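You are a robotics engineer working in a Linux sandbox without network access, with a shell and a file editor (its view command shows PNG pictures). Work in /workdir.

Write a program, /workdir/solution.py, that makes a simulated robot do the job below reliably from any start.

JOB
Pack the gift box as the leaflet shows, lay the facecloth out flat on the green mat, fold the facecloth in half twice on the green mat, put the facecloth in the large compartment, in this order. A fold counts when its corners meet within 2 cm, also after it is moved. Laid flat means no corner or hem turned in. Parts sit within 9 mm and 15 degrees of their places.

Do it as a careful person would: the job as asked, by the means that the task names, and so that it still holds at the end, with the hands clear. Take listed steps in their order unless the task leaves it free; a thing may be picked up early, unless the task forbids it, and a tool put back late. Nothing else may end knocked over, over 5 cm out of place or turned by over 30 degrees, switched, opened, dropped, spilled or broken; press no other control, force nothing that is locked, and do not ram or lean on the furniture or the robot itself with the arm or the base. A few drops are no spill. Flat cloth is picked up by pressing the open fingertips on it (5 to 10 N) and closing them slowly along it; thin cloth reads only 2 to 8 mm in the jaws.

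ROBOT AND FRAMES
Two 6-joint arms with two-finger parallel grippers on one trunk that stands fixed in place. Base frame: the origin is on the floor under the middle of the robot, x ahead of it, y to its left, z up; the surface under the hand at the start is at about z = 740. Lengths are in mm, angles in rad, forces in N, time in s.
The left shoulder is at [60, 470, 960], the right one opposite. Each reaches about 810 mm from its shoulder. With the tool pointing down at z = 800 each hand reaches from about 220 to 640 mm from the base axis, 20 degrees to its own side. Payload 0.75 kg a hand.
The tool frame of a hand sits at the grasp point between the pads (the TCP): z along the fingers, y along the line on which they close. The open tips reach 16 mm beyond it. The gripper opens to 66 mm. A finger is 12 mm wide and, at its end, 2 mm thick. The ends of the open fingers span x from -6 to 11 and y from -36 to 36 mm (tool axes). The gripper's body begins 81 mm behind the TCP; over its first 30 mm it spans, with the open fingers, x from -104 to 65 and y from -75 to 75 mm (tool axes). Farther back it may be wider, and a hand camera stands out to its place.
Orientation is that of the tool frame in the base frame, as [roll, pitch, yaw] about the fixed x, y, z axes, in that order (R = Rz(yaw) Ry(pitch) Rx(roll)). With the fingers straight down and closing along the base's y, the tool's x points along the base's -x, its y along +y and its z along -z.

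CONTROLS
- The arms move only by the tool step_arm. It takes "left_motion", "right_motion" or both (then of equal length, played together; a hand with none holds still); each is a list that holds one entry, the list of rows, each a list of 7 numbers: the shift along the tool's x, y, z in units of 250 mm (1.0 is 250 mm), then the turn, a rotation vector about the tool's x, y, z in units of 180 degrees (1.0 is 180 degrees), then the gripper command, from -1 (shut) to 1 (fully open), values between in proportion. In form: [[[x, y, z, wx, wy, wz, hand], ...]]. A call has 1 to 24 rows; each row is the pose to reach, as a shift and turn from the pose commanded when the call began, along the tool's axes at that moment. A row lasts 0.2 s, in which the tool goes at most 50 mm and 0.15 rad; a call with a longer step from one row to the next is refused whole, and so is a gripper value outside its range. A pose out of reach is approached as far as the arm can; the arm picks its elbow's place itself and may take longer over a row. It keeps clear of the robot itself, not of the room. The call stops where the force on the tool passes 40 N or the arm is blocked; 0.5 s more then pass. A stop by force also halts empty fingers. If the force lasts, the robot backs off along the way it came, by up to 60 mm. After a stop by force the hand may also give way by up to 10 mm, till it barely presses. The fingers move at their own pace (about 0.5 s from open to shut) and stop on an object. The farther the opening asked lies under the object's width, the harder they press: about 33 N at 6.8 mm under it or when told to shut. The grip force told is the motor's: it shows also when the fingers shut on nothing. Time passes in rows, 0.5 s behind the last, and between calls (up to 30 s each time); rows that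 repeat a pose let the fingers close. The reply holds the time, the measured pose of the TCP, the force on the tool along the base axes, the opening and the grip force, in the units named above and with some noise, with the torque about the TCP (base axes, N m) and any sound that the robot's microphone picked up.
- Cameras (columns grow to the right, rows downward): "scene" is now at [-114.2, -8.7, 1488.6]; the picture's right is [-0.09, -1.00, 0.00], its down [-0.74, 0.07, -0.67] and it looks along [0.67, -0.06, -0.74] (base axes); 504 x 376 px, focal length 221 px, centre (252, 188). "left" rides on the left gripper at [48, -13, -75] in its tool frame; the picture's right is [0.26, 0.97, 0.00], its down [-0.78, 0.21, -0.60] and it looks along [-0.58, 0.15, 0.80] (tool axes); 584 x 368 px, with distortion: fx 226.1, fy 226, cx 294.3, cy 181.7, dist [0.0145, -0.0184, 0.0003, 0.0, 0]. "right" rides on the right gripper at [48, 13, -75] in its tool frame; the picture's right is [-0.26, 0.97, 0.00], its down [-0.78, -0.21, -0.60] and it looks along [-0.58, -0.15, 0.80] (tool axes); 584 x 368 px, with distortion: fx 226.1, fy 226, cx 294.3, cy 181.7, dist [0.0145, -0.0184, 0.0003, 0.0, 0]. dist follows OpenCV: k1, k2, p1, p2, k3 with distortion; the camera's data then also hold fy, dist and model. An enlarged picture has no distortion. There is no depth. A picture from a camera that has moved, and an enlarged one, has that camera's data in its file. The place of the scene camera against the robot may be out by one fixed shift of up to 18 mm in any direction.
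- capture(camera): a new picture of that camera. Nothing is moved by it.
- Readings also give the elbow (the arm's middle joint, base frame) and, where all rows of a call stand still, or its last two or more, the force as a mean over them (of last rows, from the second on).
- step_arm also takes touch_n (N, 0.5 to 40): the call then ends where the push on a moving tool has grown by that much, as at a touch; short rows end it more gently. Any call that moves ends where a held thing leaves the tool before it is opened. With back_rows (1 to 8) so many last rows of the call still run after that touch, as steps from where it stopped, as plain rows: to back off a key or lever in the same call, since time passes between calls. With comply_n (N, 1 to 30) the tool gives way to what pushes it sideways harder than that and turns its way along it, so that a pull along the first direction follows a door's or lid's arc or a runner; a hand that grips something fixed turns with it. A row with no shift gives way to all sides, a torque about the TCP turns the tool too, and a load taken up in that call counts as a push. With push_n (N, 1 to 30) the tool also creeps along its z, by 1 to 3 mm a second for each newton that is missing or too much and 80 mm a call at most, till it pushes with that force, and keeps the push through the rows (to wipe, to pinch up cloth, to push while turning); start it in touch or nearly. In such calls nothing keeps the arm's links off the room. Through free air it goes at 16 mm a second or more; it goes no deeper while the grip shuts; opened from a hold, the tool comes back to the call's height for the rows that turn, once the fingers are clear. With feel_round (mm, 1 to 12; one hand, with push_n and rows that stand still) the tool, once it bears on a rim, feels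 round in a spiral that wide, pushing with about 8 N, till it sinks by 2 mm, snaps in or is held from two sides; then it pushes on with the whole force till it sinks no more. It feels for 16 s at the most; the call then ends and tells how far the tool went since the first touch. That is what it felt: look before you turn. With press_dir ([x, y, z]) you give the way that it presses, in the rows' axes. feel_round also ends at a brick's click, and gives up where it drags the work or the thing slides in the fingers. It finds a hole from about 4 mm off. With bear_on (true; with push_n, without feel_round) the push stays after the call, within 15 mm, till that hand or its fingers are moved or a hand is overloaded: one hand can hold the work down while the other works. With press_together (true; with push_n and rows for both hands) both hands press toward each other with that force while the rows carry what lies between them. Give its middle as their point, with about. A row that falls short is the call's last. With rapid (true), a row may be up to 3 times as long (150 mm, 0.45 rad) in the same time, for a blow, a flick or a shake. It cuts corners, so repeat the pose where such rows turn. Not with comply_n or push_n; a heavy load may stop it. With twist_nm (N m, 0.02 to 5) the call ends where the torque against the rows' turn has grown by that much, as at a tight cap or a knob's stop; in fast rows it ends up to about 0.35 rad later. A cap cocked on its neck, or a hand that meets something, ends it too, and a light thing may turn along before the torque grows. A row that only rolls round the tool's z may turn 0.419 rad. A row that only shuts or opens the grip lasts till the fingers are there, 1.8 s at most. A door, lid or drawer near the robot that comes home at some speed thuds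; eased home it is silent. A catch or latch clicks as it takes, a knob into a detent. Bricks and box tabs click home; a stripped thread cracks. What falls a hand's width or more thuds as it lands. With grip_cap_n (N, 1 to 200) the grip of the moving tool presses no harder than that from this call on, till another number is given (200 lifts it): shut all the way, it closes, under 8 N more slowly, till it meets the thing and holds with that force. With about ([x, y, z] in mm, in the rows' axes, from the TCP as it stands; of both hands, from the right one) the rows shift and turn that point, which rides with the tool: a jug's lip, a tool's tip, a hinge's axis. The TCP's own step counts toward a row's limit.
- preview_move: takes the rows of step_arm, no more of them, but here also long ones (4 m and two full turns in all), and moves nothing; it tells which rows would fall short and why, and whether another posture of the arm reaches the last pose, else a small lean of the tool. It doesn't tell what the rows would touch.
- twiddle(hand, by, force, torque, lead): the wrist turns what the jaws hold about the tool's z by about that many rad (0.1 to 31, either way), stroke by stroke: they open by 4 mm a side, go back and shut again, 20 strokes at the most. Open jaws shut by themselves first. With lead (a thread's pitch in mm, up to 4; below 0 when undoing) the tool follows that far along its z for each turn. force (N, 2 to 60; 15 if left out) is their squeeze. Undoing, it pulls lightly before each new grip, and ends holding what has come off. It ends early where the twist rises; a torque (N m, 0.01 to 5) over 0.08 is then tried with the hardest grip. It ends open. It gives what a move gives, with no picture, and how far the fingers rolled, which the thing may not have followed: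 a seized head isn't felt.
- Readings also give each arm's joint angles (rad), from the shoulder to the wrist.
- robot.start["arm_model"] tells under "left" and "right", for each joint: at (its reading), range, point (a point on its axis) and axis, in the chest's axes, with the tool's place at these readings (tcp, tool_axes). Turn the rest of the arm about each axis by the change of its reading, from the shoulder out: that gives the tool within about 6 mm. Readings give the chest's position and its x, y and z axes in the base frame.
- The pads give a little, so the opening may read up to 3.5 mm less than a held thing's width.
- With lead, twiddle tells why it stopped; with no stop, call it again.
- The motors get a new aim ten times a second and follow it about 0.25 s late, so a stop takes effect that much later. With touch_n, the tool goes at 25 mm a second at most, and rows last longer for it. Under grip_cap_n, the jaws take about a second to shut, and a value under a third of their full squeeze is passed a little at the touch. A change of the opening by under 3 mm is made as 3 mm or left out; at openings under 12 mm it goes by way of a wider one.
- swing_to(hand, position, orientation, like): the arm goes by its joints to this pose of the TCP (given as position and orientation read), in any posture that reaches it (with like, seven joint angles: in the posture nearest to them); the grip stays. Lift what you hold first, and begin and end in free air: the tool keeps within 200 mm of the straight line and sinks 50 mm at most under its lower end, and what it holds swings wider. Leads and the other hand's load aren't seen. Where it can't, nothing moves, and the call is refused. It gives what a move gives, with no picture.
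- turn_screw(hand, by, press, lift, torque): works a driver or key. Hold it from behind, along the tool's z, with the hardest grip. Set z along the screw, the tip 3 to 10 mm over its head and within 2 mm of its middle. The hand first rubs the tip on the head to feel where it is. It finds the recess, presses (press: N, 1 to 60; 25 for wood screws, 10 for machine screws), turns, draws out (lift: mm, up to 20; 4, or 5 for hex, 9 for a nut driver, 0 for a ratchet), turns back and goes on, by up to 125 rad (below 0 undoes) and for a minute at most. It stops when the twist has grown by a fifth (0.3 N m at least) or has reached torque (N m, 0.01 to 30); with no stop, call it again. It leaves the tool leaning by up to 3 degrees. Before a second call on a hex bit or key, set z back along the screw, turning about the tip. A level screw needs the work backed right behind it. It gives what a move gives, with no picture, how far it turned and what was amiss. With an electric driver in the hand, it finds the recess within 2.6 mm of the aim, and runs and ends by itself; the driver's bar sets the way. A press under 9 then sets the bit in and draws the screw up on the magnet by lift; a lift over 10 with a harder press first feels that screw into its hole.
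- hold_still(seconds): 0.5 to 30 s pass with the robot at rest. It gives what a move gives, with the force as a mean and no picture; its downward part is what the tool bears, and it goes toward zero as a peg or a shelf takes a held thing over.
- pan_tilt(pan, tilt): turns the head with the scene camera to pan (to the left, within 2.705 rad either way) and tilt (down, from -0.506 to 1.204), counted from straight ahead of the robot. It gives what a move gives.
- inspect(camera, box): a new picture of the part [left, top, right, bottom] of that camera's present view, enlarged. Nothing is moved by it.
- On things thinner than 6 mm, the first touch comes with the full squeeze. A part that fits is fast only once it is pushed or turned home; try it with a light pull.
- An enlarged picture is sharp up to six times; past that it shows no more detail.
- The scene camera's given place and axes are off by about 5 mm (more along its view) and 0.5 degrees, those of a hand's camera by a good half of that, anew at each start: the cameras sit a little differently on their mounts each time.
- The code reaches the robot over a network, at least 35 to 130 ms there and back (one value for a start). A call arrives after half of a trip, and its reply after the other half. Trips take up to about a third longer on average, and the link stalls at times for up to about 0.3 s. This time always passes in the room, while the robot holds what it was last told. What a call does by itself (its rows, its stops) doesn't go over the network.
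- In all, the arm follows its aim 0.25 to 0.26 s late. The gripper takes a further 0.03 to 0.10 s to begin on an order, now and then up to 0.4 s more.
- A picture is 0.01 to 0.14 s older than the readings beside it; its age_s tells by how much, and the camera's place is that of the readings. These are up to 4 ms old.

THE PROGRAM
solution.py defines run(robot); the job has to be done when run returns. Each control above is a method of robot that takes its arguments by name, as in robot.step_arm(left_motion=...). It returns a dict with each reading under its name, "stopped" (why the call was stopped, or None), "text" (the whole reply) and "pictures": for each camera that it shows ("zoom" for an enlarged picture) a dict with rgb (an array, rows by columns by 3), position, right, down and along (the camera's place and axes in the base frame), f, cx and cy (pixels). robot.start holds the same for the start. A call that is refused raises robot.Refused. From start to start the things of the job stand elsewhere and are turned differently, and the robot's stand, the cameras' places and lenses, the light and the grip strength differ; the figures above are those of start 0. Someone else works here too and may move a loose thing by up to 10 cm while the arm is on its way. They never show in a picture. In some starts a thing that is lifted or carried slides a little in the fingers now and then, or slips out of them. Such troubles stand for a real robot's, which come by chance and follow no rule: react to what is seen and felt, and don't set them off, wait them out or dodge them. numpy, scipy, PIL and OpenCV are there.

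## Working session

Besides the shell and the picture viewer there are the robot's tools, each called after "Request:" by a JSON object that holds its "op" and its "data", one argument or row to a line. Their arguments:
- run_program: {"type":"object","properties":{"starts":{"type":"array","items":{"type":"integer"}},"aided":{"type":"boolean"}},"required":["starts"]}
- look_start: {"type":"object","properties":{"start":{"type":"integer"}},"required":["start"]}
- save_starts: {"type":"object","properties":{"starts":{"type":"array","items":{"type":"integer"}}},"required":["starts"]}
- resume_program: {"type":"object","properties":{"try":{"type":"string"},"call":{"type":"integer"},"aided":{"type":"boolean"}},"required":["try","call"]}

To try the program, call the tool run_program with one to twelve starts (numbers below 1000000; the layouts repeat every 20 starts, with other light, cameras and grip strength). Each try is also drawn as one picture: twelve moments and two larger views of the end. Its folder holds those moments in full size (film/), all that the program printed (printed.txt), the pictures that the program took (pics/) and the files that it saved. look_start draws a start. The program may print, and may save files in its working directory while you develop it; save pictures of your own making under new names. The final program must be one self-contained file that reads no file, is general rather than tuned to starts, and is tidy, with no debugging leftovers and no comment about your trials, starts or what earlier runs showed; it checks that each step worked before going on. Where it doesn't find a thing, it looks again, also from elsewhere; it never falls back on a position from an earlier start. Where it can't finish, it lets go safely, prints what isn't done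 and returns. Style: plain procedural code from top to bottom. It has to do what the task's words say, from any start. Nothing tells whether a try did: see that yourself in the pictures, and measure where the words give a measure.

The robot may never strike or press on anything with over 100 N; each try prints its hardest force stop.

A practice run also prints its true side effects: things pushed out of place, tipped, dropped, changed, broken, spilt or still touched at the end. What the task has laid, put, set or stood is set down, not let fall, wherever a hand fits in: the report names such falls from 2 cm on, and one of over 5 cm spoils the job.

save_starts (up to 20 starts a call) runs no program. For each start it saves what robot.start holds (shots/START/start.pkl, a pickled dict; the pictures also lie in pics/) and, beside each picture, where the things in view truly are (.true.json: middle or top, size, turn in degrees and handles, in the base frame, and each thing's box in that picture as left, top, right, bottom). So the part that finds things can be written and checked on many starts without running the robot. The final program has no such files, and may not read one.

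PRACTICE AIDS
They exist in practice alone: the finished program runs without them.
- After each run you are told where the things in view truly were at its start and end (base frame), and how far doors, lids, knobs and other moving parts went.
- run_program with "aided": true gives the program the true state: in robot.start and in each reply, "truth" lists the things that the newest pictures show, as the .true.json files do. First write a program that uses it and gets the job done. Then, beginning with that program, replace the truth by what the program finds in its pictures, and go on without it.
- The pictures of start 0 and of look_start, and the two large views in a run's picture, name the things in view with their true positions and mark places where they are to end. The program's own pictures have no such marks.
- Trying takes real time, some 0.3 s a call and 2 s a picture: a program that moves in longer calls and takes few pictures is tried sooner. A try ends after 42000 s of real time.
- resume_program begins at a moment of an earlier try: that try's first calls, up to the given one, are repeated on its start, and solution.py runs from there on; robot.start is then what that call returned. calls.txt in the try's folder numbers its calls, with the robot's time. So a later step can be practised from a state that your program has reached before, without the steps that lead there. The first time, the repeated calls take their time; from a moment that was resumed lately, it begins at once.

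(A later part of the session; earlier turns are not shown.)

```bash
cd /workdir && ls dev && wc -l dev/*.py && cat dev/b.sh
```

```text
b.sh
drawtop.py
e1.py
e2.py
e3.py
fric0.py
fric1.py
fric2.py
harness.py
kin0.py
lib0.py
m0_core.py
m1_vision.py
m2_calib.py
m5_clothsee.py
m6_cloth.py
mont.py
off.py
pnp0.py
sheet.py
t1.py
t10.py
t11.py
t12.py
t13.py
t14.py
t15.py
t2.py
t3.py
t4.py
t5.py
t6.py
t7.py
t8.py
t9.py
tops.py
x1.py
x2.py
x3.py
x4.py
x5.py
x6.py
x7.py
x_common.py
    19 dev/drawtop.py
    24 dev/e1.py
    16 dev/e2.py
    22 dev/e3.py
    19 dev/fric0.py
    18 dev/fric1.py
    21 dev/fric2.py
    76 dev/harness.py
    31 dev/kin0.py
    82 dev/lib0.py
   315 dev/m0_core.py
   207 dev/m1_vision.py
   227 dev/m2_calib.py
   197 dev/m5_clothsee.py
   284 dev/m6_cloth.py
    12 dev/mont.py
     9 dev/off.py
    61 dev/pnp0.py
    27 dev/sheet.py
    13 dev/t1.py
    18 dev/t10.py
    12 dev/t11.py
    11 dev/t12.py
    13 dev/t13.py
    10 dev/t14.py
     6 dev/t15.py
    17 dev/t2.py
    38 dev/t3.py
    39 dev/t4.py
    29 dev/t5.py
    14 dev/t6.py
    14 dev/t7.py
     8 dev/t8.py
    21 dev/t9.py
    15 dev/tops.py
    21 dev/x1.py
    20 dev/x2.py
    24 dev/x3.py
    31 dev/x4.py
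    25 dev/x5.py
    13 dev/x6.py
    24 dev/x7.py
    20 dev/x_common.py
  2123 total
#!/bin/bash
# build dev solution: modules + harness + experiment file
cd /workdir; cat dev/m[0-9]_*.py dev/harness.py "$@" > solution.py; python3 -m py_compile solution.py && date
```

```bash
cd /workdir && cat dev/m0_core.py dev/m1_vision.py
```

```text
"""Pack the gift box, then flatten the facecloth, fold it twice and put it in the box.

Lengths are in mm, in a frame in which the table top lies at z = TABLE.  A hand pose is
[x, y, z, yaw, lean_x, lean_y] (degrees): the tool points down, is turned by yaw about the
vertical, and its fingers then lean toward (lean_x, lean_y).
"""
import itertools

import cv2
import numpy as np
from scipy import ndimage
from scipy.optimize import least_squares, linear_sum_assignment

TABLE = 740.0
TIP = 16.0                                  # the fingertips reach this far beyond the TCP
FINGER = [(16, (-6, 6), 2), (-20, (-9, 13), 17), (-50, (-13, 20), 34), (-68, (-14, 20), 40)]   # z, x span, thickness
ROW_SHIFT, ROW_TURN = 49.0, 0.145             # the most that one row may do
HANDS = ('left', 'right')
MIRROR = {'left': -1.0, 'right': 1.0}       # sense of the waist and roll joints
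JOINTS = [0, 1, 3, 4, 5, 6]                 # the readings that belong to real joints
PARK = {'left': [250, 480, 1080, 0, 0, 0], 'right': [230, -600, 1080, 0, 0, 0]}
DOWN = np.diag([-1.0, 1.0, -1.0])
UP = np.array([0.0, 0.0, 1.0])

S = {}                                      # the robot, and all that has been measured


# ---------------------------------------------------------------- geometry

def vec(*values):
    return np.array(values, float)


def norm(v):
    return float(np.linalg.norm(v))


def unit(v):
    v = np.asarray(v, float)
    return v / (np.linalg.norm(v, axis=-1, keepdims=True) + 1e-12)


def rot(rotation_vector):
    return cv2.Rodrigues(np.asarray(rotation_vector, float))[0]


def rotvec(matrix):
    return cv2.Rodrigues(np.ascontiguousarray(matrix[:3, :3]))[0].ravel()


def rot_y(angle):
    c, s = np.cos(angle), np.sin(angle)
    return np.array([[c, 0, s], [0, 1, 0], [-s, 0, c]])


def rot_z(angle):
    c, s = np.cos(angle), np.sin(angle)
    return np.array([[c, -s, 0], [s, c, 0], [0, 0, 1]])


def frame(rotation, position):
    matrix = np.eye(4)
    matrix[:3, :3], matrix[:3, 3] = rotation, position
    return matrix


def flat_frame(x, y, z, yaw):
    return frame(rot_z(np.radians(yaw)), (x, y, z))


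def carry(matrix, points):
    return np.asarray(points, float) @ matrix[:3, :3].T + matrix[:3, 3]


def wrap(degrees, period=360.0):
    return (degrees + period / 2) % period - period / 2


def bearing(v):
    return float(np.degrees(np.arctan2(v[1], v[0])))


def heading(degrees):
    return vec(np.cos(np.radians(degrees)), np.sin(np.radians(degrees)), 0)


def pose_at(point, yaw=0.0, lean=0.0, toward=None):
    """A hand pose whose fingers lean toward the bearing `toward` (the yaw, if not given)."""
    return np.r_[point, yaw, lean * heading(yaw if toward is None else toward)[:2]]


def shifted(pose, shift):
    return np.r_[pose[:3] + np.asarray(shift, float), pose[3:]]


def pose_frame(pose):
    lean = rot(np.radians([pose[5], -pose[4], 0]))
    return frame(lean @ rot_z(np.radians(pose[3])) @ DOWN, pose[:3])


def frame_pose(hand, matrix):
    """The hand pose of a tool frame, with the yaw on the branch that the wrist can turn to."""
    fingers = matrix[:3, 2]
    lean = np.degrees(np.arccos(np.clip(-fingers[2], -1, 1))) * unit(fingers[:2])
    yaw = bearing(-(rot(np.radians([lean[1], -lean[0], 0])).T @ matrix[:3, 0]))
    outward = bearing(matrix[:3, 3] - S['shoulder'][hand])
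    return np.r_[matrix[:3, 3], outward + wrap(yaw - outward), lean]


# ---------------------------------------------------------------- the arms

def model_tool(hand, q):
    """The tool frame that the robot itself reckons from the joint angles q."""
    upper, bend, fore, palm = S['links']
    waist = rot_z(MIRROR[hand] * q[0])
    forearm = waist @ rot_y(q[1] + q[2])
    tool = forearm @ rot_z(MIRROR[hand] * q[3]) @ rot_y(q[4]) @ rot_z(MIRROR[hand] * q[5])
    wrist = S['shoulder'][hand] + upper * (waist @ rot_y(q[1] + bend))[:, 2] + fore * forearm[:, 2]
    return frame(tool, wrist + palm * tool[:, 2])


def model_joints(hand, tool):
    """The inverse of model_tool, or None where the arm is too short."""
    upper, bend, fore, palm = S['links']
    wrist = tool[:3, 3] - palm * tool[:3, 2] - S['shoulder'][hand]
    span = norm(wrist)
    if span > upper + fore - 0.5:
        return None
    waist = np.arctan2(wrist[1], wrist[0])
    lift = np.arccos(wrist[2] / span) - np.arccos((upper ** 2 + span ** 2 - fore ** 2) / (2 * upper * span))
    elbow = np.arccos((span ** 2 - upper ** 2 - fore ** 2) / (2 * upper * fore))
    rest = (rot_z(waist) @ rot_y(lift + elbow)).T @ tool[:3, :3]
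    roll, spin = np.arctan2(rest[1, 2], rest[0, 2]), np.arctan2(rest[2, 1], -rest[2, 0])
    side = MIRROR[hand]
    return vec(side * waist, lift - bend, elbow + bend, side * roll, np.arccos(np.clip(rest[2, 2], -1, 1)), side * spin)


def true_tool(hand, q, errors=None):
    """Where the tool truly is, given the arm's calibrated joint offsets and mounting."""
    errors = S['errors'][hand] if errors is None else errors
    return arm_mount(hand, errors) @ model_tool(hand, q + errors[:6])


def arm_mount(hand, errors):
    lean = rot([errors[9], errors[10], 0])
    return frame(lean, S['shoulder'][hand] - lean @ S['shoulder'][hand] + errors[6:9])


def joints_for(hand, pose):
    """The joint readings at which the tool truly stands at this pose, or None."""
    errors = S['errors'][hand]
    q = model_joints(hand, np.linalg.inv(arm_mount(hand, errors)) @ pose_frame(pose))
    return None if q is None else q - errors[:6]


def reachable(hand, pose):
    """Whether the pose keeps the arm short of full stretch, of its joint limits and of a straight wrist."""
    q = joints_for(hand, pose)
    if q is None or abs(pose[3] - bearing(pose[:3] - S['shoulder'][hand])) > 175:
        return False
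    low, high = S['limits'][hand]
    return bool(np.all(q > low + 0.1) and np.all(q < high - 0.06) and q[2] > 0.5 and q[4] > 0.2)


def read_tool(hand):
    roll, pitch, yaw = S['reply'][hand + '_orientation']
    return frame(rot_z(yaw) @ rot_y(pitch) @ rot([roll, 0, 0]), S['reply'][hand + '_position'])


def read_joints(hand):
    q = model_joints(hand, read_tool(hand))
    return np.array(S['reply'][hand + '_joint angles'])[JOINTS] if q is None else q


def tool_now(hand):
    return true_tool(hand, read_joints(hand))


def opening(hand):
    return S['reply'][hand + '_grip_width']


def joint_lead(hand, q):
    """How far the command must run ahead of each soft joint to make up for sag and friction."""
    upper, bend, fore, palm = S['links']
    elbow_arm = (fore * np.sin(q[1] + q[2]) + palm / 2 * np.sin(q[1] + q[2] + q[4])) / 1000
    shoulder_arm = elbow_arm + upper * np.sin(q[1] + bend) / 1000
    sag = vec(0, 2 - 44 * shoulder_arm, -36 * elbow_arm, 0, 0, 0)
    friction = vec(4.5, 1 + 25 * shoulder_arm, 10, 3.5, 3.5, 5.5)
    return (sag + friction * S['sliding'][hand]) / 1000 + S['trim'][hand]


def start_robot(robot):
    model = robot.start['arm_model']
    points, at = np.array(model['left']['point']), model['left']['at']
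    upper = points[3] - points[1]
    S.update(robot=robot, reply=robot.start, scene_error=np.zeros(6))
    S['links'] = (norm(upper), np.arccos(upper[2] / norm(upper)) - at[1],
                  norm(points[5] - points[3]), norm(model['left']['tcp'] - points[5]))
    for key in ('shoulder', 'limits', 'errors', 'trim', 'sliding', 'command', 'unsure', 'aim', 'width', 'camera', 'whole', 'mat_tint', 'body'):
        S[key] = {}
    for hand in HANDS:
        S['shoulder'][hand] = np.add(model[hand]['point'][1], robot.start['chest position'])
        S['limits'][hand] = np.array(model[hand]['range'])[JOINTS].T
        S['errors'][hand], S['trim'][hand], S['sliding'][hand] = np.zeros(17), np.zeros(6), np.zeros(6)
        S['command'][hand], S['unsure'][hand], S['width'][hand] = read_tool(hand), True, 66.0
        S['aim'][hand] = frame_pose(hand, tool_now(hand))
        S['camera'][hand] = np.linalg.inv(read_tool(hand)) @ told_camera(robot.start['pictures'][hand])


def pin_command(hand):
    """Rows are relative to the commanded pose, which a stop leaves in doubt: command it outright."""
    q = read_joints(hand)
    S['trim'][hand] = np.zeros(6)
    tool = model_tool(hand, q + joint_lead(hand, q))
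    angles = [np.arctan2(tool[2, 1], tool[2, 2]), -np.arcsin(tool[2, 0]), np.arctan2(tool[1, 0], tool[0, 0])]
    try:
        S['reply'] = S['robot'].swing_to(hand=hand, position=tool[:3, 3].tolist(), orientation=np.array(angles).tolist(),
                                         like=S['reply'][hand + '_joint angles'])
    except S['robot'].Refused:
        return
    S['command'][hand], S['unsure'][hand] = tool, bool(S['reply']['stopped'])


def command_frames(hand, poses):
    """The tool frames to command so that the arm truly passes through these poses."""
    frames, last = [S['command'][hand]], read_joints(hand)
    for pose in poses:
        while (q := joints_for(hand, pose)) is None:
            pose = shifted(pose, 3 * unit(S['shoulder'][hand] - pose[:3]))
        S['sliding'][hand] = np.clip(S['sliding'][hand] + (q - last) / 0.001, -1, 1)
        step = np.linalg.inv(frames[-1]) @ model_tool(hand, q + joint_lead(hand, q))
        share = 1 / max(1, norm(step[:3, 3]) / ROW_SHIFT, norm(rotvec(step)) / ROW_TURN)
        frames.append(frames[-1] @ frame(rot(share * rotvec(step)), share * step[:3, 3]))
        last = q
    return frames[1:]


def play(paths, widths, **options):
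    """One step_arm call through a pose and an opening per row.  True if nothing stopped it."""
    frames = {hand: command_frames(hand, poses) for hand, poses in paths.items()}
    for hand in paths:
        steps = [np.linalg.inv(S['command'][hand]) @ tool for tool in frames[hand]]
        options[hand + '_motion'] = [[[*(step[:3, 3] / 250).tolist(), *(rotvec(step) / np.pi).tolist(), float(width / 33 - 1)]
                                      for step, width in zip(steps, widths[hand])]]
    S['reply'] = S['robot'].step_arm(**options)
    stopped = S['reply']['stopped']
    for hand in paths:
        astray = norm(read_tool(hand)[:3, 3] - frames[hand][-1][:3, 3]) > 60
        S['command'][hand], S['aim'][hand], S['width'][hand] = frames[hand][-1], paths[hand][-1], widths[hand][-1]
        if stopped or astray or 'push_n' in options:
            S['command'][hand], S['aim'][hand] = read_tool(hand), frame_pose(hand, tool_now(hand))
            S['unsure'][hand] = True
    return not stopped


def move(routes, widths=None, step=30.0, turn=6.0, rest=0, **options):
    """Take the hands together along straight legs through their waypoints (one or a list each).

    `step` and `turn` are the most that a row may do; `widths` are the openings to reach meanwhile.
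    """
    routes = {hand: np.atleast_2d(np.array(route, float)) for hand, route in routes.items()}
    for hand in routes:
        if S['unsure'][hand] and S['aim'][hand][2] > TABLE + 190:
            pin_command(hand)
    paths = {hand: [S['aim'][hand]] for hand in routes}
    for leg in range(max(map(len, routes.values()))):
        spans = {hand: route[min(leg, len(route) - 1)] - paths[hand][-1] for hand, route in routes.items()}
        rows = int(np.ceil(max(max(norm(d[:3]) / step, norm(d[3:]) / turn, 0.5) for d in spans.values())))
        for hand, span in spans.items():
            paths[hand] += [paths[hand][-1] + span * (row + 1) / rows for row in range(rows)]
    jaws = {hand: np.linspace(S['width'][hand], (widths or {}).get(hand, S['width'][hand]), len(path)) for hand, path in paths.items()}
    paths = {hand: path[1:] + path[-1:] * rest for hand, path in paths.items()}
    jaws = {hand: [*jaw[1:], *[jaw[-1]] * rest] for hand, jaw in jaws.items()}
    total = len(next(iter(paths.values())))
    for rows in np.array_split(np.arange(total), int(np.ceil(total / 24))):
        part = slice(rows[0], rows[-1] + 1)
        if not play({h: paths[h][part] for h in paths}, {h: jaws[h][part] for h in paths}, **options):
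            return False
    return True


def go(hand, route, width=None, **options):
    return move({hand: route}, None if width is None else {hand: width}, **options)


def settle(*hands, within=1.0, tries=3):
    """Correct hands in free air until they stand within so many mm of their aims."""
    for attempt in range(tries + 1):
        late = []
        for hand in hands:
            gap = np.linalg.inv(tool_now(hand)) @ pose_frame(S['aim'][hand])
            S['trim'][hand] += np.clip(joints_for(hand, S['aim'][hand]) - read_joints(hand), -0.03, 0.03) * abs(S['sliding'][hand])
            if max(norm(gap[:3, 3]), 80 * norm(rotvec(gap))) > within:
                late.append(hand)
        if not late or attempt == tries:
            return
        move({hand: S['aim'][hand] for hand in hands})


def set_jaws(widths, rows=1, **options):
    """Open or shut hands where they stand, over so many rows."""
    paths = {hand: [S['aim'][hand]] * (rows + 1) for hand in widths}
    return play(paths, {hand: [*np.linspace(S['width'][hand], width, rows + 1)[1:], width] for hand, width in widths.items()}, **options)


def park(*hands):
    """Raise the hands, then take them out of the head camera's view of the table."""
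    routes = {}
    for hand in hands:
        raised = S['aim'][hand].copy()
        while raised[2] < TABLE + 230 and reachable(hand, shifted(raised, 10 * UP)):
            raised[2] += 10
        routes[hand] = [raised, PARK[hand]]
    move(routes)


# ---------------------------------------------------------------- pictures

def told_camera(picture):
    u, _, vt = np.linalg.svd(np.stack([picture['right'], picture['down'], picture['along']], axis=1))
    return frame(u @ vt, picture['position'])


def camera_frame(view, errors=None):
    """Where the camera of a view truly was, given the calibrated errors of the head or of its arm."""
    name = view['name']
    if name == 'scene':
        errors = S['scene_error'] if errors is None else errors
        return frame(rot(errors[3:]) @ view['told'][:3, :3], view['told'][:3, 3] + errors[:3])
    errors = S['errors'][name] if errors is None else errors
    return true_tool(name, view['joints'], errors) @ frame(rot(errors[14:]), errors[11:14]) @ S['camera'][name]


def make_view(name, picture):
    view = dict(name=name, rgb=picture['rgb'], told=told_camera(picture), dist=picture.get('dist'),
                focal=vec(picture['f'], picture.get('fy', picture['f'])), centre=vec(picture['cx'], picture['cy']) - 0.5)
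    if name != 'scene':
        view['joints'] = model_joints(name, view['told'] @ np.linalg.inv(S['camera'][name]))
        view['width'] = opening(name)
    view['frame'] = camera_frame(view)
    return view


def look(name):
    S['whole'][name] = make_view(name, S['robot'].capture(camera=name)['pictures'][name])
    return S['whole'][name]


def look_at(points, margin=20.0, name='scene'):
    """An enlarged picture of these points and their surroundings."""
    whole = dict(S['whole'][name])
    if name != 'scene':
        whole['joints'] = read_joints(name)
    whole['frame'] = camera_frame(whole)
    points = np.atleast_2d(points)
    pixels = project(whole, points)
    pad = margin * whole['focal'][0] / norm(points.mean(0) - whole['frame'][:3, 3])
    size = vec(*whole['rgb'].shape[1::-1])
    box = [*np.clip(pixels.min(0) - pad, 0, size - 30), *np.clip(pixels.max(0) + pad, 30, size)]
    return make_view(name, S['robot'].inspect(camera=name, box=[int(round(edge)) for edge in box])['pictures']['zoom'])


def project(view, points, camera=None):
    """Pixel coordinates of points; those behind the camera land far outside the picture."""
    camera = view['frame'] if camera is None else camera
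    local = (np.asarray(points, float) - camera[:3, 3]) @ camera[:3, :3]
    flat = local[..., :2] / np.maximum(local[..., 2:], 1e-3)
    if view['dist'] is not None:
        k1, k2, p1, p2, k3 = view['dist']
        x, y = np.clip(flat[..., 0], -3, 3), np.clip(flat[..., 1], -3, 3)
        r2 = np.minimum(x * x + y * y, 2.8)
        gain = 1 + r2 * (k1 + r2 * (k2 + r2 * k3))
        flat = np.stack([x * gain + 2 * p1 * x * y + p2 * (r2 + 2 * x * x), y * gain + 2 * p2 * x * y + p1 * (r2 + 2 * y * y)], -1)
    return np.clip(flat * view['focal'] + view['centre'], -5000, 5000)


def sight_lines(view, pixels):
    """Unit directions from the camera through these pixels."""
    flat = (np.asarray(pixels, float) - view['centre']) / view['focal']
    if view['dist'] is not None:
        flat = cv2.undistortPoints(flat.reshape(-1, 1, 2), np.eye(3), np.array(view['dist'], float)).reshape(flat.shape)
    return unit(np.concatenate([flat, np.ones_like(flat[..., :1])], -1) @ view['frame'][:3, :3].T)


def on_level(view, pixels, z):
    """Where the sight lines through these pixels meet the level z."""
    eye, lines = view['frame'][:3, 3], sight_lines(view, pixels)
    return eye + lines * (z - eye[2]) / lines[..., 2:]


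def sample(image, pixels):
    """The image at fractional pixels of any array shape; zero outside it."""
    flat = np.asarray(pixels, np.float32).reshape(-1, 2)
    padded = np.zeros((-(-len(flat) // 1024) * 1024, 2), np.float32)
    padded[:len(flat)] = flat
    values = cv2.remap(np.asarray(image, np.float32), padded.reshape(-1, 1024, 2), None, cv2.INTER_LINEAR)
    return values.reshape(len(padded), -1)[:len(flat)].reshape(np.shape(pixels)[:-1] + image.shape[2:])


def in_picture(view, pixels, border=2):
    return np.all((pixels > border) & (pixels < vec(*view['rgb'].shape[1::-1]) - 1 - border), axis=-1)


def level_grid(x_range, y_range, z, pitch):
    """Points of a level grid, indexed [x, y]."""
    x, y = np.meshgrid(np.arange(*x_range, pitch), np.arange(*y_range, pitch), indexing='ij')
    return np.stack([x, y, np.full_like(x, z, dtype=float)], -1)


def blur(image, sigma):
    return cv2.GaussianBlur(np.asarray(image, np.float32), (0, 0), sigma)


def along_segments(segments, pitch):
    """Points along the segments, short of their ends, with the direction at each."""
    points, directions = [], []
    for a, b in np.array(segments, float):
        count = max(2, int(norm(b - a) / pitch))
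        points += [a + (b - a) * (k + 0.5) / count for k in range(count)]
        directions += [unit(b - a)] * count
    return np.array(points), np.array(directions)


def cross_sections(view, image, points, directions, offsets):
    """The image across the model's edges: pixels, normals and one profile per point."""
    pixels = project(view, points)
    along = unit(project(view, points + directions) - pixels)
    normals = along[:, ::-1] * (-1, 1)
    across = pixels[:, None] + normals[:, None] * offsets[:, None]
    return pixels, normals, sum(sample(image, across + k * along[:, None]) for k in (-1.5, 0, 1.5)) / 3


def peaks(response, offsets, weights=1.0):
    """Offset and height of the best inner maximum in each row of the response."""
    inner = (response[:, 1:-1] >= response[:, :-2]) & (response[:, 1:-1] > response[:, 2:])
    best = ((response * weights)[:, 1:-1] * inner).argmax(1) + 1
    rows = np.arange(len(best))
    before, top, after = (response[rows, best + k] for k in (-1, 0, 1))
    fraction = np.clip(0.5 * (before - after) / np.minimum(before - 2 * top + after, -1e-9), -1, 1)
    return offsets[best] + fraction * (offsets[1] - offsets[0]), top * inner[rows, best - 1]


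def finger_points(width):
    """Corner points of the two fingers in the tool frame, at this opening."""
    shape = vec(*[(x, y + width / 2, z) for z, xs, thick in FINGER for x in xs for y in (0, thick)])
    return shape, shape * (1, -1, 1)


def hull_mask(view, points, grow=0, camera=None):
    mask = np.zeros(view['rgb'].shape[:2], np.uint8)
    outline = cv2.convexHull(np.round(project(view, points, camera) * 8).astype(np.int32))
    cv2.fillConvexPoly(mask, outline, 1, shift=3)
    if grow:
        cv2.polylines(mask, [outline], True, 1, 2 * grow, shift=3)
    return mask > 0


def clear_of_fingers(view, margin=10):
    """The pixels that a hand camera's own fingers leave free."""
    clear = np.ones(view['rgb'].shape[:2], bool)
    if view['name'] != 'scene':
        for finger in finger_points(view['width']):
            clear &= ~hull_mask(view, finger, margin, camera_mount(view['name']))
    return clear


def log_colour(view, sigma=0.7):
    return np.log(blur(view['rgb'], sigma) + 8)


def greenness(view, sigma=0.7):
    """log(green / red): high on the mat, near zero on wood and cloth, low on the red box."""
    colour = log_colour(view, sigma)
    return colour[..., 1] - colour[..., 0]


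def search_places(scorings, centre, reach, yaws, pitch=4.0):
    """Try a model at every place around `centre`; returns scores [yaw, x, y] and the places.

    A scoring is (view, image, model points, weights): the image is summed over the points.
    """
    count = int(reach / pitch)
    scores = np.zeros((len(yaws), 2 * count + 1, 2 * count + 1), np.float32)
    for view, image, points, weights in scorings:
        pad = int(np.hypot(points[:, 0], points[:, 1]).max() / pitch) + 2
        half = (count + pad + 0.5) * pitch
        for z in np.unique(points[:, 2]):
            grid = level_grid(*[(c - half + pitch / 2, c + half) for c in centre[:2]], z, pitch)
            layer, chosen = sample(image, project(view, grid)), points[:, 2] == z
            for k, yaw in enumerate(yaws):
                cells = np.round(points[chosen] @ rot_z(np.radians(yaw)).T / pitch).astype(int) + pad
                for (i, j, _), weight in zip(cells, weights[chosen]):
                    scores[k] += weight * layer[i:i + 2 * count + 1, j:j + 2 * count + 1]
    offsets = np.arange(-count, count + 1) * pitch
    return scores, (np.asarray(yaws, float), centre[0] + offsets, centre[1] + offsets)


def best_place(scores, axes):
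    k, i, j = np.unravel_index(scores.argmax(), scores.shape)
    return vec(axes[1][i], axes[2][j], axes[0][k]), float(scores[k, i, j])


def camera_mount(hand):
    errors = S['errors'][hand]
    return frame(rot(errors[14:]), errors[11:14]) @ S['camera'][hand]


def camera_pose(hand, eye, target, yaw, dip=17.0):
    """The hand pose that puts its camera at `eye`, with the target `dip` degrees off the fingers' line toward their gap."""
    mount, turn = camera_mount(hand)[:3, 3], rot_z(np.radians(yaw)) @ DOWN
    gaze, wanted = turn @ unit(vec(-np.tan(np.radians(dip)), -mount[1] / 91, 1)), unit(target - eye)
    turn = rot(unit(np.cross(gaze, wanted)) * np.arccos(np.clip(gaze @ wanted, -1, 1))) @ turn
    return frame_pose(hand, frame(turn, eye - turn @ mount))


def free_margin(hand, pose, points):
    """By how many pixels the points would keep off the picture's edge and the open fingers."""
    view = dict(S['whole'][hand], width=66.0)
    if 'room' not in S['whole'][hand]:
        S['whole'][hand]['room'] = ndimage.distance_transform_edt(np.pad(clear_of_fingers(view, 4), 1))[1:-1, 1:-1]
    return float(sample(S['whole'][hand]['room'], project(view, points, pose_frame(pose) @ camera_mount(hand))).min())
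```

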